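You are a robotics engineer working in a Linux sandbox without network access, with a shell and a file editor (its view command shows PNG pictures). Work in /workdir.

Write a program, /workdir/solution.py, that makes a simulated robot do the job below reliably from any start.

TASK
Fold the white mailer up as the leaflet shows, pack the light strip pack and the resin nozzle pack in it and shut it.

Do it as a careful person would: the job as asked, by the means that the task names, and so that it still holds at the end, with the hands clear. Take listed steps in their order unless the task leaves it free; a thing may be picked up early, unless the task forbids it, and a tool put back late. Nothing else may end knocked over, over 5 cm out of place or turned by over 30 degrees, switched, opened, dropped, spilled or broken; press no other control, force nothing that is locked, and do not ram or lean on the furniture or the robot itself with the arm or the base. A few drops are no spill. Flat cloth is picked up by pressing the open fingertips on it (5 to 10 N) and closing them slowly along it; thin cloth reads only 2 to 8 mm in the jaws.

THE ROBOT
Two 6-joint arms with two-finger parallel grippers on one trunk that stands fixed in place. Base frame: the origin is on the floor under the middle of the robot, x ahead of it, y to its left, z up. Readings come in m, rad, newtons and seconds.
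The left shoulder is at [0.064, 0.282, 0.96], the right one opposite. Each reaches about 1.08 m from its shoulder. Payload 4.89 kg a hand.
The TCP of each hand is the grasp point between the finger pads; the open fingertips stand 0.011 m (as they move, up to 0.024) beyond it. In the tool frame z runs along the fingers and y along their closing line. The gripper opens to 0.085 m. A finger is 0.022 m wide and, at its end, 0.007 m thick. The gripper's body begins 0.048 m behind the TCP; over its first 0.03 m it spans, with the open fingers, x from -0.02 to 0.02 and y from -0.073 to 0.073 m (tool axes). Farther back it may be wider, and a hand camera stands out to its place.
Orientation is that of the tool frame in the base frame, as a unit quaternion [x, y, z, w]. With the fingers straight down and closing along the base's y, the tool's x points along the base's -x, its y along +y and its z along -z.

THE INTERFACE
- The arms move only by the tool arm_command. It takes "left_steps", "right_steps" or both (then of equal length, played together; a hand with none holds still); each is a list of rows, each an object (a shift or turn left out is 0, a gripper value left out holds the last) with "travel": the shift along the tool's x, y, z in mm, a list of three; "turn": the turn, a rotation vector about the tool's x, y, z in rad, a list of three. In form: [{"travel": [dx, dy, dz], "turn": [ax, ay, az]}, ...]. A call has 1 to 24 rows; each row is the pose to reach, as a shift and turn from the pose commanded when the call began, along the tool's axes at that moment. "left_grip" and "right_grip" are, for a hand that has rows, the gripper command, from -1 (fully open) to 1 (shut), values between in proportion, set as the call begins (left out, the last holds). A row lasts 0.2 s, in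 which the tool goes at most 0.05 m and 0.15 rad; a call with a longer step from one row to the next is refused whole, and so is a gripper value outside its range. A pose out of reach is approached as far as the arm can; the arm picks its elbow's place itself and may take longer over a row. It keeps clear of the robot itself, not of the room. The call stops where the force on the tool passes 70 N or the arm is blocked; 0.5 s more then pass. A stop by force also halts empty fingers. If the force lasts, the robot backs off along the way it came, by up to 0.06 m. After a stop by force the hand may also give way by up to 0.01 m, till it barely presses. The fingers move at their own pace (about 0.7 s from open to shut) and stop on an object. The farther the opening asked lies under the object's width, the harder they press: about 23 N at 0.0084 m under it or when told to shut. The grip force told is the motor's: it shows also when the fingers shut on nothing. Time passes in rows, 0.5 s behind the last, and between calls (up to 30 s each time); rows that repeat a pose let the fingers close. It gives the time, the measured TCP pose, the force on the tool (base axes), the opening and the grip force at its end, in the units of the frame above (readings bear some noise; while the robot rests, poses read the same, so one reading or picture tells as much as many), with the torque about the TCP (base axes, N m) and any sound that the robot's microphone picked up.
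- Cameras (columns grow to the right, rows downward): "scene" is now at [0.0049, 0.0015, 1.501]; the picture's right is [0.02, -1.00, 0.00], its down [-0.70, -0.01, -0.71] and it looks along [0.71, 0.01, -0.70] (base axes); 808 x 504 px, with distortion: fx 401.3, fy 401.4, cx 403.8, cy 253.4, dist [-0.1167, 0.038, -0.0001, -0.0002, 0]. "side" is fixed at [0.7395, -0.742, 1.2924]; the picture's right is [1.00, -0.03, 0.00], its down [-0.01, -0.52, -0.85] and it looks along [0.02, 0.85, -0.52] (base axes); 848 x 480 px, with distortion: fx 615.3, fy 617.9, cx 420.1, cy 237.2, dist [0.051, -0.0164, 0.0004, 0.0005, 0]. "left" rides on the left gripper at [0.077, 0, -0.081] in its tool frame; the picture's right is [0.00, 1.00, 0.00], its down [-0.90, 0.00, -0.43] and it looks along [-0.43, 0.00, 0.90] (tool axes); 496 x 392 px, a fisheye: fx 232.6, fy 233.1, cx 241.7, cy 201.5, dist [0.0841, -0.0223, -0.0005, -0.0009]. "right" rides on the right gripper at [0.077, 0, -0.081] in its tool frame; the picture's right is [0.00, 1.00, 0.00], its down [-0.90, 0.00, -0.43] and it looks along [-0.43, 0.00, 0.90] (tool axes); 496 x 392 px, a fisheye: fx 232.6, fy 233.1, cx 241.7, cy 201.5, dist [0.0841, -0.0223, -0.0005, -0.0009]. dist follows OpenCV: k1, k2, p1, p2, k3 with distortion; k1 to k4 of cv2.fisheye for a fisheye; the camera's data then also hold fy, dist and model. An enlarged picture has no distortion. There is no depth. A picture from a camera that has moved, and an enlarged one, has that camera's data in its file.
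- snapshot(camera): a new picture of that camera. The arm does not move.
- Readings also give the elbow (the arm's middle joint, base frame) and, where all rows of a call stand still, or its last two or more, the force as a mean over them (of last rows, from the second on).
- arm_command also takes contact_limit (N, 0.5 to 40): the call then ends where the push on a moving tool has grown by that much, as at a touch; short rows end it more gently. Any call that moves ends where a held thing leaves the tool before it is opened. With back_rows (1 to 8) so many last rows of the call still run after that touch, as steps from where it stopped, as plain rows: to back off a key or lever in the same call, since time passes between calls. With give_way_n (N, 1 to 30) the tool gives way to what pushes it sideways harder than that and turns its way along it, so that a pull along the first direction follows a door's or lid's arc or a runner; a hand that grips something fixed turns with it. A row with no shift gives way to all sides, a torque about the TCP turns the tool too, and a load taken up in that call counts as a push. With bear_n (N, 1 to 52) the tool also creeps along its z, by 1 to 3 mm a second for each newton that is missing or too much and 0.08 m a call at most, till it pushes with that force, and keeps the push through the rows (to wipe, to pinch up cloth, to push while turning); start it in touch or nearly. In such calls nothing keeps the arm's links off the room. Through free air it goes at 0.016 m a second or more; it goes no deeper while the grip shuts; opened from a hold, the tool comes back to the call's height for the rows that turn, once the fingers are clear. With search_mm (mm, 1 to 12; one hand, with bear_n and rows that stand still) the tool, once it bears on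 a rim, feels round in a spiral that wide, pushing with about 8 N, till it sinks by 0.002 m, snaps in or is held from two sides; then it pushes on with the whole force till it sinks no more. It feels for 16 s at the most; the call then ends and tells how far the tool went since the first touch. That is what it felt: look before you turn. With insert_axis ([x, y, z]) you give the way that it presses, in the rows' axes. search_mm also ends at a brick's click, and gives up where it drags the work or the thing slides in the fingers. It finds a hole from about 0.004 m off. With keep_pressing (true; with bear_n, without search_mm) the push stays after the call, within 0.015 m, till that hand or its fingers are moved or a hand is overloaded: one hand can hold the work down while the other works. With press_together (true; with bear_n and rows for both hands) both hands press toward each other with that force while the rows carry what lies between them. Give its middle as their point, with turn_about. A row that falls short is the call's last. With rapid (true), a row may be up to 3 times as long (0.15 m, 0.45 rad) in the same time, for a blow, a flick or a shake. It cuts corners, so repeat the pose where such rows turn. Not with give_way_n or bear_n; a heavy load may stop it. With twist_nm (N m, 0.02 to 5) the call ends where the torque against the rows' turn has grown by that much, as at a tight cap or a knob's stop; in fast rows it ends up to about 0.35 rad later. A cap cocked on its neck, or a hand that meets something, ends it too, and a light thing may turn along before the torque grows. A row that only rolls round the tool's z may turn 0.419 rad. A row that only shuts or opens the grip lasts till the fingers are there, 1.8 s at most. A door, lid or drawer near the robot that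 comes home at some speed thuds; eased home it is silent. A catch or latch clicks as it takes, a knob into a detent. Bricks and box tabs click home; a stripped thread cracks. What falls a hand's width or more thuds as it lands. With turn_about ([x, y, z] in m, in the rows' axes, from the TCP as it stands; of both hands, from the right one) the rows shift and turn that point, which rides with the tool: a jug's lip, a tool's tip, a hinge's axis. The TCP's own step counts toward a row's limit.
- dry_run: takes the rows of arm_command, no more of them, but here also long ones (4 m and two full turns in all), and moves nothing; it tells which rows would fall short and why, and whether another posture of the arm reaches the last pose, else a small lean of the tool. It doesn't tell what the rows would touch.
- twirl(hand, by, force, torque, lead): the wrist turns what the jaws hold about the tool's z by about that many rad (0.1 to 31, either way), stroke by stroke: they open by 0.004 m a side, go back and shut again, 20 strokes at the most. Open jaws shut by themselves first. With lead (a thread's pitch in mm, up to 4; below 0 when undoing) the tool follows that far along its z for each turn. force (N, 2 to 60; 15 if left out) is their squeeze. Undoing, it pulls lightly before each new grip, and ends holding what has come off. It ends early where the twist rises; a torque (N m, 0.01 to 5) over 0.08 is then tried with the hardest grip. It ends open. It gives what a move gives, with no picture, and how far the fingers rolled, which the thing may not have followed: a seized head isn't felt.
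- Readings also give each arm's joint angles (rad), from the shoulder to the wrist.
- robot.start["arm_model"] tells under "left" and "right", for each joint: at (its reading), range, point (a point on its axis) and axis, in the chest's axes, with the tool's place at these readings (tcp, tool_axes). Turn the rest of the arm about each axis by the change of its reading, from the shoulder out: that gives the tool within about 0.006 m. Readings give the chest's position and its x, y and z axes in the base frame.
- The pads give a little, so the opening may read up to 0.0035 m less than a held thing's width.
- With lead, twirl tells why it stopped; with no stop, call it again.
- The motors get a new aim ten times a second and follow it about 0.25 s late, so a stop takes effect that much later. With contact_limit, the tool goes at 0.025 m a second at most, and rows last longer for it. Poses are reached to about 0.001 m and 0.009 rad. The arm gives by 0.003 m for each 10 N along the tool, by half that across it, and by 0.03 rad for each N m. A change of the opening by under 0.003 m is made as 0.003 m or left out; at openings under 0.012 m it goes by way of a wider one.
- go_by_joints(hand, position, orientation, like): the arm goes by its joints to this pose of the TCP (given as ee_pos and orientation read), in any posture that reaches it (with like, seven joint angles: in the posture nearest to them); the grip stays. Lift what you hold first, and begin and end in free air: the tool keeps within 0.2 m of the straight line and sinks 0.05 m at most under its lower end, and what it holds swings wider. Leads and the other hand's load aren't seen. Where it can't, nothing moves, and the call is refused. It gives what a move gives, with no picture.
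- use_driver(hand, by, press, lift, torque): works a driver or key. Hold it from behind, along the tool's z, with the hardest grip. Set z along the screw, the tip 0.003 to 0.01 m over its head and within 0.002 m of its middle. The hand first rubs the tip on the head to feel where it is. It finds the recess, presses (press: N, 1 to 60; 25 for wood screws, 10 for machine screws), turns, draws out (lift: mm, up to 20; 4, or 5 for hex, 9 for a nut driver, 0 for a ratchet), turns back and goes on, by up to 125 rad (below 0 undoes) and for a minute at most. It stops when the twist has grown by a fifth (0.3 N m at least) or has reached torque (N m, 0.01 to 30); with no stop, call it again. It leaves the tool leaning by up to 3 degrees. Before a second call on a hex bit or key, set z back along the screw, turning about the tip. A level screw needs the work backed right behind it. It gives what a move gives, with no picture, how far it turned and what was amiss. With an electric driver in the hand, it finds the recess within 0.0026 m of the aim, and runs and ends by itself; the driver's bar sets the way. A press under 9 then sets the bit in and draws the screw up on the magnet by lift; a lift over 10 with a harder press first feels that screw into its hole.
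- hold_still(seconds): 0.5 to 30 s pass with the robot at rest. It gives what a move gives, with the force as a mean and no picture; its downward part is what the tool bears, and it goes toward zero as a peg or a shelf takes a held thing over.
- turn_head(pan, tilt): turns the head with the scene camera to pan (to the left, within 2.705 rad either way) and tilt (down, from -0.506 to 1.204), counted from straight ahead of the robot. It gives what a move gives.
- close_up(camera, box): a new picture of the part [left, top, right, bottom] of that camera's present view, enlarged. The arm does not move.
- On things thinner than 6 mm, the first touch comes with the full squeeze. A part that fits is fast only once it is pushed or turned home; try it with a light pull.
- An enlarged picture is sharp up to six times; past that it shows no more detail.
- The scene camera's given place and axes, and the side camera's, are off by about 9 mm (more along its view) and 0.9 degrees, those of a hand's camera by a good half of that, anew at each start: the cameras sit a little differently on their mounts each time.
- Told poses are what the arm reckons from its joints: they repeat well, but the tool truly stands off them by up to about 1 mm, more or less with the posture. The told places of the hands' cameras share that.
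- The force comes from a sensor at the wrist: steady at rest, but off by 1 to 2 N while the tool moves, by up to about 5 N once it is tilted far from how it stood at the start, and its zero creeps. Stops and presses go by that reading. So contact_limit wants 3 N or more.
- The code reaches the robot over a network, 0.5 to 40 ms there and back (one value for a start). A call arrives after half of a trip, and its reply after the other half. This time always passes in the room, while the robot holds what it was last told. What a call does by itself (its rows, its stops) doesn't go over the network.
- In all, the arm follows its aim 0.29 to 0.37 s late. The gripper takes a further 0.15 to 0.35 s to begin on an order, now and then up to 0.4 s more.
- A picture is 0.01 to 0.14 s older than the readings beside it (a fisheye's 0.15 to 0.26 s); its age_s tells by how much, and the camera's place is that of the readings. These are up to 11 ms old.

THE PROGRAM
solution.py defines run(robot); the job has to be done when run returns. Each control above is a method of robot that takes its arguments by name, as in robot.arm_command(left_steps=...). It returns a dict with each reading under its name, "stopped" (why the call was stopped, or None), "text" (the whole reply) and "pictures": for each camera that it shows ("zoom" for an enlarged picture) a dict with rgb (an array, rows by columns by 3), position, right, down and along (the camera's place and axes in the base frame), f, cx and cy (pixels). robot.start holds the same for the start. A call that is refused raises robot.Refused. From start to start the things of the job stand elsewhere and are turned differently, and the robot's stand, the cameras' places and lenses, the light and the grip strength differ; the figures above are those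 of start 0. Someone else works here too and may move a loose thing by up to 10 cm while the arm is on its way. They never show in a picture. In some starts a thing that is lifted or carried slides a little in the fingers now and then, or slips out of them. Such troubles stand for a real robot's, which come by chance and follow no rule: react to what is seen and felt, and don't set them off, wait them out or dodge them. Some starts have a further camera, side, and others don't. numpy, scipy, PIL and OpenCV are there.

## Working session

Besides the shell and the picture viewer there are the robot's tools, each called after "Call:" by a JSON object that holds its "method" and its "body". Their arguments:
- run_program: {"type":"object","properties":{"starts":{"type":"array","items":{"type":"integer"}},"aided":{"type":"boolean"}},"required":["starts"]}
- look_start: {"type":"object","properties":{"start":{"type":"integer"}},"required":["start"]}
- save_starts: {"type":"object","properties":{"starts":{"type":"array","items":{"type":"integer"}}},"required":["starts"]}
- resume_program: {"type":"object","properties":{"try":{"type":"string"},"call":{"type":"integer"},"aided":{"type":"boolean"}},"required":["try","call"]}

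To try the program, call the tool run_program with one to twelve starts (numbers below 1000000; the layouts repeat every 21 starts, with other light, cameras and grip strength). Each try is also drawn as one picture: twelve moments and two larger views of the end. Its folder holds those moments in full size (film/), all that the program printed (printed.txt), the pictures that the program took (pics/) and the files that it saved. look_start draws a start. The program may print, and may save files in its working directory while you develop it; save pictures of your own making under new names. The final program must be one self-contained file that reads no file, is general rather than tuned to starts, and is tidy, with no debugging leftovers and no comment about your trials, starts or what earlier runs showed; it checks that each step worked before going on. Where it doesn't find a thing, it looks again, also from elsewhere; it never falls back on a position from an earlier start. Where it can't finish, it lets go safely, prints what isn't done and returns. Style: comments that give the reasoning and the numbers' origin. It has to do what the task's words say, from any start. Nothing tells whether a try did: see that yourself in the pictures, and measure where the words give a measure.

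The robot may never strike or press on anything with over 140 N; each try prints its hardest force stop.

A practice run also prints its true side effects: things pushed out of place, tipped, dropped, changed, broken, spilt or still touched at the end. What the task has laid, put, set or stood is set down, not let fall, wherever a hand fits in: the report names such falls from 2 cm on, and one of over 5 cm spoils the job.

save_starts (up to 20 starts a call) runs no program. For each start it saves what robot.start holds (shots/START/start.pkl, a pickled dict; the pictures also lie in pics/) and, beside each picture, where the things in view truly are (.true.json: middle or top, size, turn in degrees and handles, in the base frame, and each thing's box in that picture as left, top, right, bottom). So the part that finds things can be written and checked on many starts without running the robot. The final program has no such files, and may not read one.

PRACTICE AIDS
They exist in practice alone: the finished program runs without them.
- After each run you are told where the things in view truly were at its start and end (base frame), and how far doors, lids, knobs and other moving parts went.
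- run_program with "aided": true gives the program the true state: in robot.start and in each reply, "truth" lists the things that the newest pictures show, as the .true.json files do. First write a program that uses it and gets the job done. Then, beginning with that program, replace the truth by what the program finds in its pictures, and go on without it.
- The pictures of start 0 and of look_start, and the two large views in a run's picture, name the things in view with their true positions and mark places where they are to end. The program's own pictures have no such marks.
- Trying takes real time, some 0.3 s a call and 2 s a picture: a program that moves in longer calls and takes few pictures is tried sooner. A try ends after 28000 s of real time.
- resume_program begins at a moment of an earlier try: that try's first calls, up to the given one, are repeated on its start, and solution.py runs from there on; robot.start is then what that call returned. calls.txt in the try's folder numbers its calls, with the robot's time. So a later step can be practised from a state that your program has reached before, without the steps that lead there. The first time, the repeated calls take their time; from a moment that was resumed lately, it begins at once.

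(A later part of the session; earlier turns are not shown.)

```bash
cd /workdir && cat src/a_core.py
```

```text
import re
from collections import namedtuple
from contextlib import suppress
from functools import partial
from itertools import product

import cv2
import numpy as np
from scipy.optimize import least_squares
from scipy.spatial import cKDTree
from scipy.spatial.transform import Rotation

U, V, Z = np.eye(3)
RIGHT, LEFT = 1, -1
HAND = {RIGHT: "right", LEFT: "left"}
CARD = 2.8


class Trouble(Exception):
    """A step did not work and cannot be put right."""


def unit(v):
    return np.asarray(v, float) / (np.linalg.norm(v) + 1e-12)


def turn(axis, degrees):
    return Rotation.from_rotvec(unit(axis) * np.radians(degrees)).as_matrix()


def rotvec(matrix):
    return Rotation.from_matrix(matrix).as_rotvec()


def cos_sin(degrees):
    return np.cos(np.radians(degrees)), np.sin(np.radians(degrees))


def wrap(degrees, period=360):
    return (degrees + period / 2) % period - period / 2


def shifted(pose, shift):
    return pose[0] + shift, pose[1]


def between(a, b, t):
    """The pose a fraction t of the way from pose a to pose b."""
    swing = Rotation.from_rotvec(rotvec(a[1].T @ b[1]) * t).as_matrix()
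    return a[0] + (b[0] - a[0]) * t, a[1] @ swing


class Frame:
    """A frame lying on the table: origin in base mm, yaw of its u axis in degrees."""

    def __init__(self, origin, yaw):
        self.origin = np.array(origin, float)
        self.yaw = yaw
        self.axes = turn(Z, yaw)

    def point(self, local):
        return self.origin + np.asarray(local, float) @ self.axes.T

    def local(self, point):
        return (np.asarray(point, float) - self.origin) @ self.axes

    def near(self, other, mm, degrees):
        return np.linalg.norm((self.origin - other.origin)[:2]) < mm and abs(wrap(self.yaw - other.yaw)) < degrees

    def pose(self, local, side):
        """Poses are written for the right hand; the left hand gets their mirror image."""
        mirror = np.diag([side, 1, 1])
        return self.point(mirror @ local[0]), self.axes @ mirror @ local[1] @ np.diag([1, side, 1])

    def local_pose(self, pose, side):
        mirror = np.diag([side, 1, 1])
        return mirror @ self.local(pose[0]), mirror @ self.axes.T @ pose[1] @ np.diag([1, side, 1])


def attitude(out=0, back=0, spin=0):
    """Tool axes. At zero the fingers point down and close along u, the camera faces the robot.

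    The hand spins about the vertical (camera outward), then leans back (+v) and outward (+u).
    """
    return turn(V, out) @ turn(U, -back) @ turn(Z, spin) @ np.column_stack([-V, -U, -Z])


def tip_depth(opening):
    """How far the fingertips stand beyond the TCP; they swing on 57.5 mm links."""
    return np.sqrt(57.5 ** 2 - (opening / 2 - 5.6) ** 2) - 33.2


def tips_at(point, axes, opening=0, across=0):
    """The pose that puts the fingertips' middle (or a point `across` from it) at `point`."""
    return np.asarray(point, float) - axes @ [0, across, tip_depth(opening)], axes


def fingertip(opening):
    """Corners of the pad and its backing, measured from the middle between the fingertips.

    Shut, both fingers count as one; open, only the inboard finger does the work.
    """
    half = np.array([(i * x, opening / 2 + y, z) for i in (1, -1)
                     for x, y, z in ((11, 0, 0), (11, 6.5, 0), (7.5, 10, -6), (7.5, 12.5, -10))])
    return half if opening else np.vstack([half, half * [1, -1, 1]])


def touching(point, push, axes, opening=0):
    """The pose in which the fingertip, pushing along `push`, meets the card at `point`.

    `point` lies in the card's mid-plane. The leading corners are averaged softly, so that
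    the pose does not jump where one corner takes over from another.
    """
    corners = fingertip(opening) @ axes.T
    lead = corners @ push
    weights = np.exp((lead - lead.max()) / 2)
    contact = weights @ corners / weights.sum()
    return tips_at(point - contact - push * (lead.max() - contact @ push + CARD / 2), axes, opening)


# The arms' measures are those of the robot's arm model; the links' radii are taken from its pictures.
SHOULDER = {RIGHT: np.array([60, -420, 960]), LEFT: np.array([60, 420, 960])}
UPPER_ARM, FOREARM = 423.5, 392
BALLS = np.repeat([48, 62, 42, 42, 42, 42], 8)


def from_shoulder(side, point):
    return (point - SHOULDER[side]) * [1, 1, 0]


def bearing(side, point):
    return np.degrees(np.arctan2(*from_shoulder(side, point)[1::-1]))


def gaps(a, b):
    return np.linalg.norm(a[:, :, None] - b[:, None], axis=-1)


def arm_shape(side, poses):
    """The arm, elbow up, for each of these poses of its hand: a row of balls along its links, the mm of
    stretch that it has left, and how far (in about the same measure) it is from its joints' other limits."""
    point, axes = map(np.array, zip(*poses))
    wrist = point - 242 * axes[..., 2]
    x, y, _ = (wrist - SHOULDER[side]).T
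    # The arm's plane passes 127 mm outside the wrist, whose middle link is square to the hand and 100 mm long.
    pan = np.arctan2(y, x) - side * np.arcsin(np.minimum(127 / np.hypot(x, y), 1))
    ahead = np.column_stack([np.cos(pan), np.sin(pan), 0 * pan])
    inward = side * np.cross(Z, ahead)
    link = side * np.cross(axes[..., 2], inward)
    squareness = np.linalg.norm(link, axis=1)
    link /= squareness[:, None] + 1e-9
    bend = wrist - 100 * link
    end = bend - 127 * inward
    span = end - SHOULDER[side]
    stretch = np.linalg.norm(span, axis=1)
    lift = np.arctan2(span[:, 2], (span * ahead).sum(1)) + np.arccos(
        np.clip((UPPER_ARM ** 2 + stretch ** 2 - FOREARM ** 2) / (2 * UPPER_ARM * stretch), -1, 1))
    elbow = SHOULDER[side] + UPPER_ARM * (np.cos(lift)[:, None] * ahead + np.sin(lift)[:, None] * Z)
    links = ((SHOULDER[side] + 138 * inward, elbow + 138 * inward), (elbow, elbow + 155 * inward),
             (elbow, end), (end - 45 * inward, bend), (bend - 50 * link, wrist),
             (wrist - 50 * axes[..., 2], point - 90 * axes[..., 2]))
    balls = np.concatenate([np.linspace(a, b, 8, axis=1) for a, b in links], axis=1)
    root = np.concatenate([balls[:, :6], 0 * balls[:, :2] + SHOULDER[side] - [0 * Z, 100 * Z]], axis=1)
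    roll = np.degrees(np.arccos(np.clip(-(link * axes[..., 0]).sum(1), -1, 1)))
    forearm_pitch, link_pitch = (np.degrees(np.arctan2(way[:, 2], (way * ahead).sum(1))) for way in (end - elbow, link))
    # The ranges of the elbow and of the wrist's first and last joint, its dead point, and its meeting the own arm.
    limits = (stretch - 135, 3 * (165 - np.abs(wrap(link_pitch - forearm_pitch - 14))), 3 * (172 - roll),
              300 * (squareness - 0.15), np.hypot(x, y) - 140, gaps(balls[:, 24:], root).min((1, 2)) - 115)
    return balls, UPPER_ARM + FOREARM - 6 - stretch, np.min(limits, axis=0)


def within_reach(side, pose):
    """A pose in free air, drawn toward the shoulder as far as it lies out of reach."""
    lacking = max(-arm_shape(side, [pose])[1][0], 0)
    return pose[0] - 1.2 * lacking * unit(from_shoulder(side, pose[0])), pose[1]


class Hands:
    """Moves both hands through poses given in the base frame (mm)."""

    def __init__(self, robot):
        self.robot = robot
        self.reply = robot.start
        self.clicks = 0
        self.carrying = False
        self.aim = {side: self.pose(side) for side in HAND}

    def read(self, side, name):
        return self.reply[f"{HAND[side]}_{name}"]

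    def pose(self, side):
        return (np.array(self.read(side, "ee_pos")) * 1000,
                Rotation.from_quat(self.read(side, "orientation")).as_matrix())

    def opening(self, side):
        return self.read(side, "grip_width") * 1000

    def force(self, side):
        return np.array(self.reply.get(f"{HAND[side]}_mean force", self.read(side, "ft_force")))

    def wait(self, seconds):
        self.reply = self.robot.hold_still(seconds=seconds)

    def call(self, rows, openings, options):
        """One arm_command. Returns why it stopped, or None."""
        arguments = dict(options)
        for side, poses in rows.items():
            origin, axes = self.aim[side]
            # While a hand bears down, the robot finds the height by itself.
            free = [1, 1, "bear_n" not in options]
            arguments[f"{HAND[side]}_steps"] = [
                {"travel": (axes.T @ ((p - origin) * free)).tolist(), "turn": rotvec(axes.T @ r).tolist()}
                for p, r in poses]
            if side in openings:
                arguments[f"{HAND[side]}_grip"] = float(np.clip(1 - openings[side] / 42.5, -1, 1))
        try:
            self.reply = self.robot.arm_command(**arguments)
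        except self.robot.Refused as refusal:
            raise Trouble(f"a move was refused ({refusal})") from refusal
        self.clicks += len(re.findall("click", "".join(re.findall("heard:.*", self.reply["text"]))))
        why = self.reply["stopped"] or ("out of reach" if "out of reach" in self.reply["text"] else None)
        for side, poses in rows.items():
            if why and "row's line" in why:
                row = int(re.search(r"row (\d+)", why).group(1))
                a, b = ([self.aim[side]] + poses)[row - 1:row + 1]
                way = b[0] - a[0]
                along = (self.pose(side)[0] - a[0]) @ way / max(way @ way, 1e-9)
                self.aim[side] = a[0] + along * way, between(a, b, np.clip(along, 0, 1))[1]
            elif why:
                self.aim[side] = self.pose(side)
            elif "bear_n" in options:
                self.aim[side] = np.r_[poses[-1][0][:2], self.pose(side)[0][2]], poses[-1][1]
            else:
                self.aim[side] = poses[-1]
        return why

    def move(self, ways, openings=None, step=40, still=0, **options):
        """Runs the hands through their waypoints together. True if a contact_limit ended it."""
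        rows = {side: [] for side in ways}
        last = {side: self.aim[side] for side in ways}
        for i in range(max(map(len, ways.values()), default=0)):
            goal = {side: way[min(i, len(way) - 1)] for side, way in ways.items()}
            count = 1 + int(max(max(np.linalg.norm(goal[side][0] - last[side][0]) / step,
                                    np.linalg.norm(rotvec(last[side][1].T @ goal[side][1])) / 0.13)
                                for side in ways))
            for side in ways:
                rows[side] += [between(last[side], goal[side], (k + 1) / count) for k in range(count)]
            last = goal
        rows = {side: poses + poses[-1:] * still for side, poses in rows.items()}
        while any(rows.values()):
            why = self.call({side: poses[:24] for side, poses in rows.items()}, openings or {}, options)
            done = 24
            if why and "as much as was asked" in why:
                return True
            if why and "left the tool" in why and not self.carrying:
                # Letting go of card that was only pressed on is reported in this way, too.
                done = int(re.search(r"row (\d+)", why).group(1))
                rest = {side: poses[done - 1:] for side, poses in rows.items()}
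                return self.move(rest, openings, step + 1, **options)
            if why:
                raise Trouble(f"a hand was stopped ({why})")
            rows = {side: poses[done:] for side, poses in rows.items()}
        return False
```

```bash
cd /workdir && cat src/c_bench.py
```

```text
# ------------------------------------------------------------------------------------------------
# Looking, holding and shifting

# The usual height of a work table serves till the cameras have measured this one.
TABLE_HEIGHT = 730
# No point of the flat blank lies farther than 230 mm from this one.
BLANK_MIDDLE = np.array([0, 46, 0])
# With the base's middle this far inside the table's edge, fingers get under the front wall and both flaps.
EDGE = 22

# Where a hand keeps the card still: the point between its fingertips, its axes and its opening.
Hold = namedtuple("Hold", "point axes opening")
# One hand goes through poses while the other keeps a hold, or is free (None).
Stage = namedtuple("Stage", "side poses hold")
BASE_HOLD = Hold((32, 24, CARD), attitude(), 60)


def held(hold, above=0):
    return tips_at(np.add(hold.point, above * Z), hold.axes, hold.opening)


class Bench:
    """What is known of the scene, and the plain moves. These are given in the mailer's frame,
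    with u counting toward the side of the hand that moves."""

    def __init__(self, robot):
        self.hands = Hands(robot)
        self.eyes = Eyes(self.hands)
        camera = self.eyes.shot("scene")
        self.box = spot_blank(camera, TABLE_HEIGHT)
        self.turn = table_turn(camera, self.box.origin)
        # The hand that is nearer the table's right part leads: it measures, carries the packs and shuts the lid.
        self.lead = LEFT if self.turn > 18 else RIGHT
        self.folds = dict.fromkeys(list(PANELS)[1:], 0.0)
        self.unsure = set()
        self.table = None
        self.loose = {}
        self.surveyed = None

    # ---- moving

    def go(self, side, *poses, opening=None, **options):
        way = [within_reach(side, self.box.pose(pose, side)) if pose[0][2] > 90 else self.box.pose(pose, side)
               for pose in poses] or [self.hands.aim[side]]
        return self.hands.move({side: way}, None if opening is None else {side: opening}, **options)

    def here(self, side, shift=(0, 0, 0)):
        return shifted(self.box.local_pose(self.hands.aim[side], side), shift)

    def short_of(self, side, pose):
        return np.linalg.norm(self.box.local_pose(self.hands.pose(side), side)[0] - pose[0])

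    def facing(self, side, place):
        """A frame on the table at this place (base frame) whose v axis points away from the hand's shoulder."""
        return Frame([*place[:2], self.box.origin[2]], bearing(side, place) - 90)

    def over(self, side, place, height):
        """The pose with the fingertips this high over a place on the table (base frame)."""
        pose = self.facing(side, place).pose(tips_at(height * Z, attitude(back=-15), 40), side)
        return self.box.local_pose(pose, side)

    def bear(self, side, force, *poses, **options):
        down = self.hands.aim[side][1].T @ -Z
        self.go(side, *poses, bear_n=force, insert_axis=down.tolist(), **options)

    def across(self, side, start, end):
        """The way from one pose in free air to another, in a bow about the shoulder."""
        start, end = self.box.pose(start, side), self.box.pose(end, side)
        frames = [Frame(SHOULDER[side], yaw - 90) for yaw in np.linspace(bearing(side, start[0]), bearing(side, end[0]), 5)]
        start, end = frames[0].local_pose(start, side), frames[-1].local_pose(end, side)
        middle = between(start, end, 0.5)
        if np.linalg.norm(rotvec(start[1].T @ end[1])) > np.radians(110):
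            # The wrist cannot turn through its back: a wide turn goes by way of the camera facing the shoulder.
            middle = middle[0], attitude(back=-15)
        way = between(start, middle, 0.5), middle, between(middle, end, 0.5), end
        return [self.box.local_pose(frame.pose(pose, side), side) for frame, pose in zip(frames[1:], way)]

    def travel(self, side, pose, opening, height=200):
        """Up, across and down again."""
        start, end = ((np.r_[point[:2], max(point[2], height)], axes) for point, axes in (self.here(side), pose))
        if self.here(side)[0][2] < height - 1:
            self.go(side, start)
        self.go(side, *self.across(side, start, end), pose, opening=opening, still=1)
        # Rows count from the last aim, which drifts by a millimetre with each long call. At rest it is read anew.
        self.hands.aim[side] = self.hands.pose(side)

    def open_jaws(self, side, opening):
        """Opens a hand that was under load, and takes where it then stands as its aim."""
        self.go(side, opening=opening, still=4)
        self.hands.aim[side] = self.hands.pose(side)

    def park(self, *sides):
        """Beside the work and out of the scene camera's view, above all that stands on the table."""
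        ways = {}
        for side in sides:
            # Where the robot stands turned, the arm nearer the table has to swing that much farther aside.
            aside = 16 + max(-side * self.turn, 0)
            frame = Frame(SHOULDER[side], self.turn - 90 - side * aside)
            place = self.box.local_pose(frame.pose((np.array([0, 450, 30]), attitude()), side), side)
            if np.linalg.norm(place[0] - self.here(side)[0]) > 2:
                ways[side] = [self.box.pose(pose, side) for pose in self.across(side, self.here(side), place)]
        self.hands.move(ways)

    def press(self, side, force, depth=18):
        if not self.go(side, self.here(side, (0, 0, -depth)), step=3, contact_limit=6):
            raise Trouble("the holding hand found nothing to press on")
        self.bear(side, force, still=8, keep_pressing=True)
        self.touched(self.hands.pose(side), self.hands.opening(side))  #dev

    def approach(self, side, pose, opening, height):
        """Goes to a pose just short of the mailer, and sees to it that the mailer is still there."""
        self.travel(side, pose, opening, height)
        self.check_place()

    def feel_to(self, side, pose, limit):
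        """A last stretch through what should be free air; it ends at a push of `limit` newtons."""
        if self.go(side, pose, step=5, contact_limit=limit):
            raise Trouble("something is in the hand's way")

    def hold(self, side, hold, force, height=150):
        """Presses the card on the table with both fingertips, and keeps pressing."""
        self.approach(side, held(hold, max(75 - hold.point[2], 25)), hold.opening, height)
        self.feel_to(side, held(hold, 10), 12)
        self.press(side, force, depth=22)
        self.check_place()

    def press_base(self, side, force):
        """The lid's weight may have tipped the base up: the fingers bring it down along an arc about the crease."""
        arc = [held(BASE_HOLD._replace(point=(32, 65 - 42 * c, 3 + 42 * s))) for c, s in map(cos_sin, (60, 45, 30, 12))]
        self.travel(side, shifted(arc[0], 40 * Z), BASE_HOLD.opening, height=220)
        self.go(side, *arc, step=6)
        self.press(side, force)
        self.check_place("back", mm=20)

    def pinch(self, side, name):
        self.go(side, opening=0, still=5)
        if self.hands.opening(side) < 1.5:
            raise Trouble(f"the {name} is not in the jaws")

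    def let_go(self, side, *shifts):
        """Lifts a hand that has pressed. Its aim lay below where it stood, so it is read anew in free air."""
        self.go(side, self.here(side, (0, 0, 35)), step=10, still=1)
        self.hands.aim[side] = self.hands.pose(side)
        if shifts:
            self.go(side, *[self.here(side, shift) for shift in shifts])

    def withdraw(self):
        """From wherever they are, the hands put down what they hold, let go and back out along their fingers."""
        hands = self.hands
        hands.aim = {side: hands.pose(side) for side in HAND}
        if hands.carrying and hands.read(self.lead, "grip_force") > 1:
            with suppress(Trouble):
                (u, v, _), axes = self.here(self.lead)
                if not self.flat() and np.hypot(u, v) < 170:
                    # From over the box, the pack goes back to the table beside it.
                    self.carry(*[(np.array(point), axes) for point in ((u, v, 110), (235, v, 110), (235, v, 55))])
                self.set_down()
        hands.carrying = False
        # The hand that holds the card down goes last, or the other would push the mailer away.
        for side in sorted(HAND, key=lambda side: hands.force(side)[2]):
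            with suppress(Trouble):
                self.open_jaws(side, min(hands.opening(side) + 16, 85))
                point, axes = self.here(side)
                if point[2] < 240:
                    point = point - 70 * axes[:, 2]
                    self.go(side, (point, axes), (np.r_[point[:2], max(point[2], 200)], axes), step=20)
        with suppress(Trouble):
            self.park(*HAND)
            hands.wait(0.5)
        hands.aim = {side: hands.pose(side) for side in HAND}

    # ---- looking

    def look(self, *creases):
        """Finds the mailer anew, and the angles of the creases named and of those bent since the last look."""
        creases = [crease for crease in self.folds if crease in creases or crease in self.unsure]
        # Taken end for end, the flat blank still fits 70 % of its edges; a wrong place of the box fits 40 %.
        enough = 0.8 if self.flat() else 0.68
        box, results = self.box, []
        for reach, swing in ((0, 0), (150, 45), (200, 180)):
            if reach:
                yaws = self.box.yaw + np.arange(-swing, swing, 5)
                box = search_mailer(self.eyes.shot("scene"), self.box, self.folds, reach, yaws)
            camera = self.eyes.zoom(np.vstack(Mailer(box, self.folds).outlines()))
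            if not reach and agreement(camera, Mailer(box, self.folds))[1] < 60:
                # An elbow is in the way. The hands go on by feel, and the next look makes up for this one.
                note('  hidden #%d' % self.hands.robot.n, agreement(camera, Mailer(box, self.folds)), truth_text(self, box))  #dev
                return
            results.append(track(camera, box, self.folds, creases))
            if results[-1][0] < 0.8 and 5 < self.folds["back"] < 50:
                # Half creased, the blank may have tipped over on its lid, with the base in the air.
                results.append(track(camera, box, {**self.folds, "base": self.folds["back"]}, creases))
            share, found, folds = max(results, key=lambda result: result[0])
            self.seen(camera, creases, found, folds, share)  #dev
            if share > enough:
                break
        # A weaker fit counts only as the best of all three searches.
        if share < enough - 0.18:
            raise Trouble("the mailer is not to be seen")
        self.box, self.folds, self.unsure = found, {crease: folds[crease] for crease in self.folds}, set()

    def survey(self):
        """A look with both hands out of the way, unless the last one was such a look and nothing has moved since."""
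        self.park(*HAND)
        if self.surveyed is not self.hands.reply:
            self.look()
            self.surveyed = self.hands.reply

    def check_place(self, *creases, mm=10):
        """Looks, and gives up the present move if the mailer is not where that move was planned for."""
        before = self.box
        self.look(*creases)
        if not self.box.near(before, mm, mm / 2):
            raise Trouble("the mailer has been moved")

    def expect(self, folds):
        """Notes where creases should come to rest. The next look measures them."""
        self.folds.update(folds)
        self.unsure.update(folds)

    def flat(self):
        return self.folds["front"] < 20 and self.folds["back"] < 8

    def find_blank(self):
        """A first, rough place for the blank: where the head looks, or beside it."""
        pan, tilt = self.hands.reply["head pan, tilt"]
        for aside in (0, 0.4, -0.4):
            if aside:
                self.hands.robot.turn_head(pan=pan + aside, tilt=tilt)
            box = spot_blank(self.eyes.shot("scene"), TABLE_HEIGHT)
            picture = self.eyes.zoom(np.vstack(Mailer(box, {}).outlines())).picture
            share, box, error = first_fit(picture, box, self.eyes.errors["scene"])
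            if share > 0.78:
                self.box, self.eyes.errors["scene"] = box, error
                return
        raise Trouble("the flat mailer is not to be seen")

    def calibrate(self):
        """Fits the blank's place and both cameras' mounts to three views of the hand's camera and one of the head's.

        The hand's views lie far apart and are turned against each other, so that an error of
        its mount shows as a disagreement between them, not as a shift of the blank. Returns the last of them.
        """
        side, name = self.lead, HAND[self.lead]
        over = self.facing(side, self.box.point(BLANK_MIDDLE))
        first = self.eyes.zoom(np.vstack(Mailer(self.box, {}).outlines()))
        pictures = []
        for place, axes in (((100, -50, 170), attitude(out=15, back=-15, spin=80)),
                            ((-70, -50, 180), attitude(back=-15, spin=-80)), ((0, -90, 170), attitude(back=-15))):
            self.travel(side, self.box.local_pose(over.pose((np.array(place), axes), side), side), 85, 0)
            self.go(side, still=1)
            pictures.append(self.eyes.shot(name).picture)
        self.park(side)
        self.look()
        share, before, _ = track(first, self.box, {}, [])
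        if share < 0.6 or not self.box.near(before, 3, 1):
            raise Trouble("the mailer has been moved")
        rough = search_mailer(Camera(pictures[-1], self.eyes.errors[name]), self.box, {}, 45,
                              self.box.yaw + np.arange(-4, 5, 2), cell=2)
        scene_error = self.eyes.errors["scene"] + np.r_[0, 0, 0, (rough.origin - self.box.origin) @ first.axes]

        def scenes(x):
            cameras = [Camera(picture, x[4:10]) for picture in pictures] + [Camera(first.picture, x[10:])]
            return list(product(cameras, [Mailer(Frame(x[:3], x[3]), {})]))

        spread = [10, 10, 15, 3] + [0.5] * 3 + [4] * 3 + [0.9] * 3 + [12] * 3
        x = fit(scenes, np.r_[rough.origin, rough.yaw, self.eyes.errors[name], scene_error], spread,
                (14, 14, 8, 5, 3, 2, 2))
        self.calibrated(pictures, first, x, scenes)  #dev
        if any(found < 0.5 * expected for found, expected in (agreement(*pair) for pair in scenes(x))):
            raise Trouble("the cameras do not agree on the blank's place")
        self.box = Frame(x[:3], x[3])
        self.eyes.errors.update({name: x[4:10], "scene": x[10:]})
        if not self.eyes.greys:
            self.eyes.greys = {name: table_grey(*scenes(x)[2]), "scene": table_grey(*scenes(x)[3])}
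        return scenes(x)[2][0]

    # ---- choosing where to work

    def arm_room(self, frame, stages):
        """The least room (mm) that the arms have in these stages of work, with the mailer in this frame."""
        room = []
        for side, poses, hold in stages:
< truncated lines 286-299 >
... self.table

        def rooms(frame):
            off_mat = table.left - 4 - table.local(frame.point(lying))[:, 1].max()
            for way in ways:
                pressed = [np.multiply(hold.point, (-side, 1, 0)) for side, _, hold in way if hold]
                room = min(off_mat, 5 * (table.inside(frame.point([-7 * V, *pressed, *carried])) - 10))
                yield room if room < 0 else min(room, self.arm_room(frame, way))

        def best_place():
            """The place nearest to square, by the edge and next to the mat that has 20 mm of room, else the roomiest."""
            grid = product([0] if skew else range(0, 101, 20), range(-135, 400, 15), [0] if skew else range(-75, 76, 15))
            best = 0, None
            for ahead, aside, swing in sorted(grid, key=lambda row: np.abs(row) @ (0.5, 1, 4)):
                frame = table.place(table.front + EDGE + ahead, table.left - 238 - aside, swing)
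                best = max(best, (max(rooms(frame)), frame), key=lambda pair: pair[0])
                if best[0] > 20:
                    break
            if best[1] is None:
                raise Trouble("there is no place on the table where both arms can do this")
            note('  goal', (table.local(best[1].origin) - [table.front, table.left, 0])[:2], round(best[1].yaw - table.yaw + 90), np.array(list(rooms(best[1]))))  #dev
            return best[1]

        goal = None
        for _ in range(12):
            planned = self.box
            self.survey()
            lying = np.vstack(Mailer(Frame(0 * Z, 0), self.folds).outlines())
            lying = lying[lying[:, 2] < 10]
            room = np.array(list(rooms(self.box)))
            at_edge = self.box.near(table.place(table.front + EDGE, table.local(self.box.origin)[1]), 3.5, skew or 0)
            if room.max() > 0 and (at_edge or not skew):
                note('  station', (table.local(self.box.origin) - [table.front, table.left, 0])[:2], '%.1f' % wrap(self.box.yaw - table.yaw + 90), room)  #dev
                return np.minimum(room, 8).argmax()
            if goal is None:
                goal, planned = best_place(), self.box
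            # Even on a short way the card lags up to 6 mm and 2 degrees behind the hand: the next move allows for it.
            self.shift(Frame(goal.origin + np.clip(planned.origin - self.box.origin, -6, 6),
                             goal.yaw + np.clip(wrap(planned.yaw - self.box.yaw), -2, 2)))
        raise Trouble("the mailer does not follow the hand")

    # ---- shifting the mailer

    def shift(self, goal):
        """One move toward this place, or of a pack that is in the way."""
        if self.folds["back"] > 60:
            ends = [np.r_[frame.point(-54 * V), self.box.yaw + wrap(frame.yaw - self.box.yaw)] for frame in (self.box, goal)]
            if not self.clear_packs([frame_at(row, -54 * V) for row in np.linspace(*ends, 20)]):
                self.slide(goal)
            return
        ways = self.ways_to(goal)
        if self.clear_packs([frame_at(row, self.grip_point()) for row in np.vstack(ways)]):
            return
        # How far a wide turn came out has to be seen before the mailer goes near the edge.
        self.drag(np.vstack(ways[:2] if abs(wrap(goal.yaw - self.box.yaw)) > 10 else ways))

    def handier(self, room):
        """The leading hand, unless it is cramped and the other is less so."""
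        return max((self.lead, -self.lead), key=lambda side: min(room(side), 10))

    def slide(self, goal):
        """The standing front wall is a handle: pinched by its middle, the box goes just where the hand goes."""
        c, s = cos_sin(self.folds["front"])
        axes = attitude(back=self.folds["front"] - 90, spin=90)
        grip, above = (tips_at((0, -54 - height * c, 1.4 + height * s), axes) for height in (30, 95))
        side = self.handier(lambda side: min(self.arm_room(frame, [Stage(side, [grip, above], None)])
                                             for frame in (self.box, goal)))
        self.approach(side, above, 30, 120)
        self.feel_to(side, grip, 8)
        self.pinch(side, "front wall")
        self.box = goal
        self.go(side, grip, step=12, still=2)
        self.go(side, opening=30, still=4)
        self.go(side, above, shifted(above, (120, 0, 50)), step=25)
        self.park(side)

    def grip_point(self):
        return BLANK_MIDDLE if self.flat() else BASE_HOLD.point[1] * V

    def ways_to(self, goal):
        """Three ways, as rows of x, y, z (of the grip point) and yaw: to where it can turn, the turn, and the rest.

        On the spot, the table holds the wide card against turning better than two fingertips turn it.
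        Once the card slides, little of that friction is left: so it is turned while it goes in circles.
        """
        def line(a, b):
            return np.linspace(a, b, 2 + int(np.linalg.norm((b - a)[:2]) / 20))

        table, swing = self.table, wrap(goal.yaw - self.box.yaw)
        start = np.r_[self.box.point(self.grip_point()), self.box.yaw]
        end = goal.point(self.grip_point())
        pivot = start.copy()
        if self.flat() and (abs(swing) > 10 or abs(goal.local(start[:3])[0]) > 30):
            # Here the blank is off the mat, the table carries it all round, and the leaflet's foot is out of its way.
            point = table.point((min(table.front + 185, table.back - 280), table.local(end)[1], 0))
            beyond = max(np.linalg.norm(from_shoulder(self.lead, point)) - 905, 0)
            pivot[:3] = point - 1.2 * beyond * table.axes[:, 0]
        circles = int(np.ceil((abs(swing) - 0.7) / 12))
        turning = [pivot]
        for t in np.linspace(0, 1, 12 * circles + 1)[1:]:
            c, s = cos_sin(135 + 360 * circles * t)
            turning.append(pivot + np.r_[table.axes @ (14 + 20 * c, -14 + 20 * s, 0), swing * t])
        return line(start, pivot), np.array(turning), line(turning[-1], np.r_[end, turning[-1][3]])

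    def drag(self, way):
        """Slides the mailer under two fingertips: rubber grips the card better than the card grips the table."""
        # The wrist has room for 84 degrees of the card's turn, half on each side of straight ahead.
        way = way[np.abs(way[:, 3] - way[0, 3]) <= 84]
        # The pads creep: the card follows by 94 % of the way and two thirds of the turn. The arm gives by 2 mm.
        hand_way = way[0] + (way - way[0]) * [1.06, 1.06, 1, 1.5]
        hand_way[-1, :2] += 2 * unit(way[-1, :2] - way[-2, :2])
        frames = [frame_at(row, self.grip_point()) for row in hand_way]

        def hold(side):
            if not self.flat():
                return BASE_HOLD
            ahead = bearing(side, hand_way[:, :3].mean(0)) - 90 - (hand_way[0, 3] + hand_way[-1, 3]) / 2
            return Hold(BLANK_MIDDLE + CARD * Z, turn(Z, side * wrap(ahead)) @ attitude(back=-15), 85)

        side = self.handier(lambda side: min(self.arm_room(frame, [Stage(side, [held(hold(side))], None)])
                                             for frame in frames))
        if self.flat():
            self.hold(side, hold(side), 14, height=110)
        else:
            self.press_base(side, 14)
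        pose = self.here(side)
        self.bear(side, 14, *[self.box.local_pose(frame.pose(pose, side), side) for frame in frames], step=13, still=3)
        self.box = frame_at(way[-1], self.grip_point())
        self.let_go(side, (0, 0, 70))
        self.park(side)

    # ---- handling the packs

    def find_pack(self, name):
        """The pack's frame, v along it. The head looks first, then the hand from above."""
        table, height = self.table, self.box.origin[2]
        for misfit, pack in find_packs(self.eyes.zoom(table.corners), name, self.eyes.greys["scene"], height):
            if misfit < 3 and table.inside(pack.origin) > -40:
                return pack
        places = [self.loose[name].origin] if name in self.loose else []
        for place in places + [table.point((table.front + ahead, table.right + 170, 0)) for ahead in (100, 280)]:
            self.travel(self.lead, self.over(self.lead, place, 180), 85, height=260)
            pack = self.pack_under_hand(name, height)
            if pack and table.inside(pack.origin) > -40:
                return pack
        raise Trouble(f"the {name} is not to be seen")

    def pack_under_hand(self, name, height):
        side = self.lead
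        self.go(side, still=1)
        camera = self.eyes.shot(HAND[side])
        # Near the pack, the fingers shine in its colour.
        for y in np.outer((1, -1), self.hands.opening(side) / 2 + np.array([-4, 14])):
            paint_block(camera, camera.picture["rgb"], self.hands.pose(side), (-14, 14), y, (-20, 24), (0, 0, 0))
        found = find_packs(camera, name, self.eyes.greys[HAND[side]], height)
        self.pack_seen(camera, name, height, found)  #dev
        return found[0][1] if found and found[0][0] < 3 else None

    def over_pack(self, pack, z):
        """The pose with the fingertips z above the pack's underside.

        The hand leans 15 degrees along the pack, as it must in the box to clear the lid. An upright
        hand reaches 900 mm, and 4.7 mm more for each degree that it leans: far off it leans sideways, too.
        """
        side = self.lead
        outward = from_shoulder(side, pack.origin)
        across, along, _ = unit(outward) @ pack.axes
        lacking = np.linalg.norm(outward) - 875 - 4.7 * 15 * along
        out = -side * np.sign(across) * np.clip(lacking / 4.7 / max(abs(across), 0.3), 0, 10)
        return self.box.local_pose(pack.pose(tips_at((0, 3, z), attitude(out=out, back=-15), 48), side), side)

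    def pick(self, name, pack):
        side = self.lead
        yaw = bearing(side, pack.origin) - 90
        pack = Frame(pack.origin, yaw + wrap(pack.yaw - yaw, 180))
        # The hand's own pictures are the more exact, and show whether the pack is still there on the way down.
        heights, clear = [65, 30], 110 if self.flat() else 260
        for _ in range(8):
            aimed = pack
            self.travel(side, self.over_pack(aimed, heights[0]), 66, height=clear)
            pack = self.pack_under_hand(name, aimed.origin[2])
            if pack is None:
                raise Trouble(f"the {name} is not where it was")
            pack = Frame(pack.origin, aimed.yaw + wrap(pack.yaw - aimed.yaw, 180))
            heights, clear = (heights[1:], 0) if pack.near(aimed, 12, 10) else ([65, 30], 110)
            if not heights:
                break
        else:
            raise Trouble(f"the {name} does not stay in its place")
        self.go(side, self.over_pack(pack, 25), step=15)
        lowest = self.over_pack(pack, 9)
        if self.go(side, lowest, step=4, contact_limit=7) or self.short_of(side, lowest) > 3:
            raise Trouble(f"the fingers find no room beside the {name}")
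        # Each millimetre adds 2 to 6 N. 4 N carry the carton, a full squeeze crushes it. The jaws make
        # no steps under 3 mm, so they open in between.
        for opening in range(46, 39, -1):
            self.go(side, opening=opening, still=6)
            self.log('grip %.1f %.1f' % (self.hands.opening(side), self.hands.read(side, 'grip_force')), side)  #dev
            if self.hands.read(side, "grip_force") > 3.8:
                break
            self.go(side, opening=52, still=4)
        else:
            raise Trouble(f"the {name} is not in the jaws")
        self.hands.carrying = True
        self.carry(self.here(side, (0, 0, 24)), step=8)

    def carry(self, *poses, step=20):
        self.go(self.lead, *poses, step=step)
        if self.hands.read(self.lead, "grip_force") < 1:
            raise Trouble("the pack has slipped out of the jaws")

    def set_down(self):
        """Lowers the pack till it stands on something, and lets go. A touch high up has to be felt twice."""
        side = self.lead
        point, axes = self.here(side)
        lowest = np.r_[point[:2], 6 + tip_depth(48) * -axes[2, 2]], axes
        for _ in range(2):
            if not self.go(side, lowest, step=4, contact_limit=5) or self.here(side)[0][2] < lowest[0][2] + 8:
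                break
        self.hands.carrying = False
        self.go(side, opening=54, still=4)
        self.go(side, (np.r_[point[:2], 110], axes), step=12)

    def clear_packs(self, way):
        """Moves a pack aside that lies in the mailer's way, or where the hands will work. True if it did."""
        if self.flat():
            self.loose = {name: self.find_pack(name) for name in PACKS}
        table, goal = self.table, way[-1]
        edges = Mailer(Frame(0 * Z, 0), self.folds).edge_points(0 * EDGE_PANEL)[EDGE_CUT] * (1, 1, 0)
        now, swept = cKDTree(way[0].point(edges)), cKDTree(np.vstack([frame.point(edges) for frame in way]))

        def room(pack):
            """The flat side flaps end at u = 213 mm, and a hand that leans outward needs 25 mm more."""
            rim = pack.point(np.vstack([PACK[::2], PACK[::2] * [1, 0, 0]]))
            # A pack that the mailer only leaves behind may lie as close as it likes.
            needed = min(20, now.query(rim)[0].min() - 2)
            return min(swept.query(rim)[0].min() - needed, (np.abs(goal.local(rim)) - (238, 200, np.inf)).max(1).min())

        in_way = [name for name, pack in self.loose.items() if room(pack) < 0]
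        if not in_way:
            return False
        spots = [table.place(x, y) for x in np.arange(table.front + 60, table.back - 60, 10)
                 for y in np.arange(table.right + 42, table.left - 388, 10)]
        spots = [spot for spot in spots if np.linalg.norm(from_shoulder(self.lead, spot.origin)) < 900
                 and room(spot) > 10 and swept.query(spot.point(PACK[::2]))[0].min() > 30]
        for name in sorted(in_way, key=lambda name: table.local(self.loose[name].origin)[1]):
            free = [spot for spot in spots
                    if not any(spot.near(pack, 110, 360) for other, pack in self.loose.items() if other != name)]
            if free:
                pack = self.loose[name]
                spot = min(free, key=lambda spot: np.linalg.norm(spot.origin - pack.origin) - 3 * min(room(spot), 20))
                if not self.flat():
                    # A box that has to be shifted this far will need the table's whole front part.
                    spot = max(free, key=lambda spot: (min(table.local(spot.origin)[0], table.back - 110), -spot.origin @ table.axes[:, 1]))
                self.pick(name, pack if self.flat() else self.find_pack(name))
                self.carry(self.over_pack(spot, 33))
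                self.set_down()
                self.loose[name] = spot
                self.park(self.lead)
                return True
        raise Trouble(f"there is no free place for the {in_way[0]}")


def frame_at(row, point):
    """The frame whose `point` lies at a row's x, y and z, turned by the row's yaw."""
    return Frame(row[:3] - turn(Z, row[3]) @ point, row[3])
```

```bash
cd /workdir && sed -n 1,300p src/d_job.py
```

```text
# ------------------------------------------------------------------------------------------------
# The ways of the fingertips. Places follow from the mailer's shape above: the end walls stand at
# v = -54 and 54, the ears hinge at u = 84.8, the side walls at 88.2, the rim is 60.6 high, and the
# upright lid's tuck flap hinges at 164.9. The hands lean so that linkage and camera clear the card,
# the table's edge and the other hand.

LID_HINGE = np.array([0, 54, 60.6])
ENDS = {"back": 1, "front": -1}
LOW = attitude(out=30, back=-35)

# Where there is a choice, the later holds lean farther, for an arm that is short of reach or of room.
BACK_HOLD = Hold((40, 90, CARD), attitude(out=10, spin=90), 24)
FLAP_HOLDS = (Hold((182, 12, CARD), attitude(out=5, spin=90), 50), Hold((182, 12, CARD), attitude(out=28, spin=90), 50),
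              Hold((178, -5, CARD), attitude(back=-25), 40))
FLOOR_HOLDS = Hold((46, -3, CARD), attitude(out=11, spin=90), 24), Hold((12, 22, CARD), attitude(back=-25), 40)
WALL_HOLD = Hold((91, -3, 62), attitude(out=32, spin=90), 70)
TUCK_HOLDS = (Hold((20, 54, 183), attitude(back=-5, spin=90), 0),
              Hold((40, 54, 183), attitude(out=25, back=-5, spin=90), 0))
# Leaning 38 degrees, the palm meets the 62 mm high wall before the fingertips meet the base.
LOCK_HOLD = Hold((84.7, 18, 8), attitude(back=-38), 12)
EAR_TIPS = Hold((86, 8, 22), attitude(back=-33), 0)
# The hand's lean (out, back) under the flat side flap, and at the upright one.
FLAP_LEANS = ((30, -35), (30, -35)), ((-10, -35), (20, -25))
# In the box, the hand leans 15 degrees to clear the lid.
IN_BOX = attitude(back=-15)
WHOLE_BOX = list(product((-80, 80), (-46, 46), [0]))


def under_edge(u, edge, axes=LOW):
    """Two poses that bring the shut fingers under card that overhangs the table up to v = edge."""
    return [touching(np.array([u, edge + v, -24]), Z, axes) for v in (-20, 12)]


def under_base(angle):
    """Under the flat front wall, with the base turned up about the back wall's crease."""
    c, s = cos_sin(angle)
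    return touching(np.array([35, 54 - 152 * c, 1.4 + 152 * s]), s * V + c * Z, LOW)


def on_front(angle):
    c, s = cos_sin(angle)
    return touching(np.array([35, -54 - 45 * c, 1.4 + 45 * s]), s * V + c * Z,
                    attitude(out=30, back=np.interp(angle, (30, 130), (-35, -15))))


def on_back(angle, u=50):
    """The fingers start under the lid's far end, where the gap is widest, and slide down toward the wall."""
    c, s = cos_sin(angle)
    radius = np.interp(angle, (45, 85, 130), (180, 145, 70))
    return touching(np.array([u, 54 + radius * c, 1.4 + radius * s]), -s * V + c * Z,
                    attitude(out=np.interp(angle, (110, 145), (58, 35)),
                             back=np.interp(angle, (30, 70, 100), (-10, 22, 10))))


def on_ear(end, angle):
    c, s = cos_sin(angle)
    radius = np.interp(angle, (70, 110), (42, 36))
    if end < 0:
        axes = attitude(out=np.interp(angle, (0, 90, 140), (15, 25, 20)),
                        back=np.interp(angle, (0, 90, 140), (-15, -5, 5)))
    else:
        axes = attitude(out=np.interp(angle, (40, 90, 140), (45, 32, 20)),
                        back=np.interp(angle, (0, 40, 90, 140), (12, 8, -7, -17)))
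    point, axes = touching(np.array([84.8 + radius * c, end * (54 - radius * s), 10]), -s * U - end * c * V, axes)
    # A push high up would fold the wall instead of the ear: the fingertip runs 3 mm over the card.
    lowest = (point + axes @ [0, 0, tip_depth(0)] + fingertip(0) @ axes.T)[:, 2].min()
    return point + Z * (CARD + 3.2 - lowest), axes


def under_flap(lean, angle):
    """Under the part of the side flap that overhangs the table."""
    c, s = cos_sin(angle)
    (out, last_out), (back, last_back) = zip(*lean)
    return touching(np.array([88.2 + 90 * c, np.interp(angle, (20, 60), (-38, -25)), 1.4 + 90 * s]), -s * U + c * Z,
                    attitude(np.interp(angle, (20, 93), (out, last_out)), np.interp(angle, (50, 93), (back, last_back))))


def on_flap(angle):
    """The inboard finger of the open hand rolls the flap up and over; the other comes to stand outside it.

    `angle` counts on from the outer wall's 90 degrees through both top creases. The way runs 1.5 mm
    outside the true one, because a wall that is pushed past upright folds the ears in.
    """
    outer, roll = min(angle, 90), max(angle - 90, 0)
    place = np.array([89.7, 10, 1.4])
    for length, slope in ((58.9, outer), (7, outer + roll / 2),
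                          (np.interp(roll, (0, 90, 120, 135), (36, 30, 35, 44)), outer + roll)):
        c, s = cos_sin(slope)
        place = place + length * np.array([c, 0, s])
    out = np.interp(angle, (40, 90, 135, 180, 210, 225), (55, 50, 40, 25, 15, 8))
    return touching(place, -s * U + c * Z, attitude(out=out, back=-38), 40)


def inside_lid(angle):
    """On the lid's inner face, `angle` up from lying flat behind the box."""
    c, s = cos_sin(angle)
    return touching(LID_HINGE + [50, 85 * c, 85 * s], s * V - c * Z, attitude(out=25, back=-25))


def on_wing(angle):
    c, s = cos_sin(angle)
    axes = turn(Z, np.interp(angle, (0, 90, 150), (15, -15, -45))) @ attitude(out=65)
    return touching(np.array([77.1 + 36 * c, 54 - 36 * s, 118]), -s * U - c * V, axes)


def on_lid(pose, angle):
    """A pose written for the upright lid, carried along as the lid closes by `angle`."""
    swing = turn(U, angle)
    return LID_HINGE + swing @ (pose[0] - LID_HINGE), swing @ pose[1]


def tuck_bent(top, angle):
    """The pinching hand tips forward about the crease; the lid leans back 20 degrees to keep the wrist clear."""
    swing = turn(U, angle)
    return on_lid(tips_at((20, 54, 164.9) + swing @ (18 * Z), swing @ TUCK_HOLDS[0].axes), -20 * angle / top)


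def on_tuck(lid, tuck, lean, radius=34):
    """The front finger of the hand, open by 34 mm, on the tuck flap's outer face."""
    c, s = cos_sin(lid + tuck)
    hinge = LID_HINGE + turn(U, lid) @ (104.3 * Z)
    return touching(hinge + radius * np.array([0, -s, c]), np.array([0, -c, -s]), attitude(back=lean, spin=90), 34)


def astride(lid):
    """One fingertip on the tuck flap and one on the lid: the corner between them cannot open.

    Held at 114 degrees, the flap passes inside the front wall.
    """
    point, axes = on_tuck(lid, 114, min(0, 38 - lid), 30)
    outside, along_tuck = turn(U, lid) @ V, turn(U, lid + 114) @ Z
    rear = point + axes @ [0, -17, tip_depth(34)]
    gap = (rear - LID_HINGE) @ outside - CARD / 2
    return point - along_tuck * gap / (along_tuck @ outside), axes


def on_top(angle, lean):
    """The rear finger on the lid, 73 mm from its hinge, and the front one 34 mm nearer the edge."""
    rear = LID_HINGE + turn(U, angle) @ [0, CARD / 2, 73.4]
    return tips_at(rear, attitude(back=lean, spin=90), 34, -17)


# ------------------------------------------------------------------------------------------------
# The job

# A crease of this card springs back by about 60 degrees from the farthest that it was bent (by
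# half, if that was less than 120), and by less when it is held there for ten seconds.
SPRING_BACK = 60


class Job(Bench):
    def __init__(self, robot):
        super().__init__(robot)
        self.clicks_before = {}

    def fold(self, crease, bend, top, least, limit):
        """Bends a crease to `top` degrees, and on toward `limit` if it then rests at under `least`."""
        for _ in range(3):
            if self.folds[crease] >= least:
                return
            self.expect({crease: max(top - SPRING_BACK, top / 2)})
            bend(top)
            self.look()
            top = min(top + least + 4 - self.folds[crease], limit)
        if self.folds[crease] < least - 5:
            raise Trouble(f"the {crease} does not stay folded")

    def reach_under(self, side, poses):
        self.travel(side, poses[0], 0, height=110)
        self.go(side, poses[1], step=15)

    # ---- leaflet, picture 1: the blank lies flat, the lid away from the robot

    def lay_out(self):
        self.park(*HAND)
        if self.table is None:
            self.find_blank()
            from_above = self.calibrate()
            self.table = Table(self.eyes.shot("scene"), from_above, self.box)
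        self.end_wall_station()
        # The folding happens here and near here, so this is where the cameras have to be exact.
        self.calibrate()

    # ---- picture 2: front and back wall

    def end_wall_station(self):
        """Brings the front wall over the table's edge. Tells which hand folds the back wall, and the other's hold."""
        under, back = under_edge(35, -113), [on_back(16, 120), *map(on_back, (16, 45, 70, 100, 150))]
        choices = list(product((self.lead, -self.lead), FLAP_HOLDS))
        ways = [[Stage(-side, under + [under_base(40), under_base(75)], BACK_HOLD),
                 Stage(-side, under + [on_front(70), on_front(150), held(hold)], BASE_HOLD),
                 Stage(side, back, hold)] for side, hold in choices]
        self.survey()
        return choices[self.station(ways, skew=2.6 if self.folds["front"] < 75 else None)]

    def end_walls(self):
        side, hold = self.end_wall_station()
        if self.folds["back"] < 22 and self.folds["front"] < 20:
            self.crease_back(-side)
        if self.folds["back"] < 60:
            self.press_base(side, 28)
            self.fold("front", partial(self.front_wall, -side), 146, 80, 153)
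            self.hold(-side, hold, 30)
            self.let_go(side, (0, 0, 60), (100, 0, 100))
        else:
            self.hold(-side, hold, 30)
        self.look()
        # Past 151 degrees the lid would strike the front wall.
        self.fold("back", partial(self.back_wall, side), 145, 80, 151)
        self.let_go(-side, (30, 0, 100))

    def crease_back(self, side):
        """No finger gets under the lid while it lies flat. So the back wall is held down and the overhanging
        front is lifted by 75 degrees: laid down again, the blank keeps its lid 30 degrees up."""
        self.hold(-side, BACK_HOLD, 20)
        self.reach_under(side, under_edge(35, -113))
        self.expect({"back": 31})
        self.go(side, *map(under_base, np.linspace(0, 75, 12)), step=12, still=5)
        self.log('base up', side)  #dev
        self.go(side, *map(under_base, np.linspace(75, 20, 6)), step=20)
        self.go(side, self.here(side, (0, -45, 0)))
        self.go(side, self.here(side, (120, 0, 60)))
        self.let_go(-side, (0, 0, 140))

    def front_wall(self, side, top):
        self.reach_under(side, under_edge(35, -113))
        self.go(side, *map(on_front, np.linspace(0, 130, 14)), step=8, still=2)
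        self.overbend(side, on_front, -1, top)
        self.go(side, self.here(side, (20, -30, 30)), self.here(side, (150, -30, 100)))

    def back_wall(self, side, top):
        self.travel(side, on_back(16, 120), 0)
        self.go(side, on_back(16), step=20)
        self.go(side, *map(on_back, np.linspace(16, 130, 20)), step=12, still=2)
        self.overbend(side, on_back, 1, top)
        self.go(side, self.here(side, (130, 0, 20)))

    def overbend(self, side, push, end, top):
        """Bends a wall on from 130 degrees until the fingertip, as measured, holds it at `top`.

        From 130 degrees on the ears meet the flaps and push back, and the arm gives under that load.
        """
        asked = 130
        for _ in range(5):
            point, axes = self.box.local_pose(self.hands.pose(side), side)
            corners = point + axes @ [0, 0, tip_depth(0)] + fingertip(0) @ axes.T
            outward, up = end * corners[:, 1] - 54, corners[:, 2] - 1.4
            reached = np.degrees(np.arctan2(up, outward) + 1.4 / np.hypot(up, outward)).max()
            if reached > top - 0.7 or np.linalg.norm(self.hands.force(side)) > 30:
                break
            way = np.linspace(asked, asked + (top - reached) * 1.2, 4)
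            self.go(side, *map(push, way[1:]), step=3, still=3)
            asked = way[-1]
        self.log('over %.1f %.1f' % (asked, reached), side)  #dev
        self.hands.wait(12)
        self.go(side, *map(push, np.linspace(asked, 70, 14)), step=15)

    # ---- picture 3: the four ears

    def ear(self, side, end):
        def bend(top):
            # Overbending the wall leaves its ears up to 25 degrees bent back; the fingers come down behind that.
            self.swing(side, push, -48, top, (50, 0, 30), 130)
            self.hands.wait(5)
            self.go(side, *map(push, np.linspace(top, 60, 8)), step=8)
            self.go(side, self.here(side, (60, 0, 50)))

        push = partial(on_ear, ENDS[end])
        poses = [shifted(push(-48), (50, 0, 95)), shifted(push(-48), (50, 0, 30)), *map(push, (-48, 45, 150))]
        self.hold(-side, FLAP_HOLDS[self.station([[Stage(side, poses, hold)] for hold in FLAP_HOLDS])], 30)
        # From 65 degrees on, the rising side wall pushes an ear the rest of the way.
        self.fold(f"{HAND[side]} {end} ear", bend, 150, 65, 165)
        self.let_go(-side, (30, 0, 100))

    def swing(self, side, push, start, top, offset, height):
        """Comes in by way of `offset`, and takes a small flap round from behind `start` degrees to `top`."""
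        self.travel(side, shifted(push(start), offset), 0, height)
        self.go(side, push(start), step=20)
        self.go(side, *map(push, np.linspace(start, 90, 10)), step=6)
        self.go(side, *map(push, np.linspace(90, top, 6)), step=5, still=3)

    # ---- pictures 4 and 5: the side walls go up, roll in over the ears and lock in the base

    def locked(self, side):
        """The tabs cannot be seen in their slots, but they click as they go home."""
        return self.hands.clicks > self.clicks_before.get(side, np.inf)

    def raise_side(self, side):
        """At 43 degrees there is room for the open hand between the flap and the table."""
        def lift(top):
            push = partial(under_flap, lean)
            self.reach_under(side, under_edge(178, -50, push(0)[1]))
            self.go(side, *map(push, np.linspace(0, 50, 6)), step=10)
            self.go(side, *map(push, np.linspace(50, top, 6)), step=6, still=10)
            self.log('side up', side)  #dev
            self.go(side, *map(push, np.linspace(top, 33, 6)), step=15)
            self.go(side, self.here(side, (40, -50, 0)))
```

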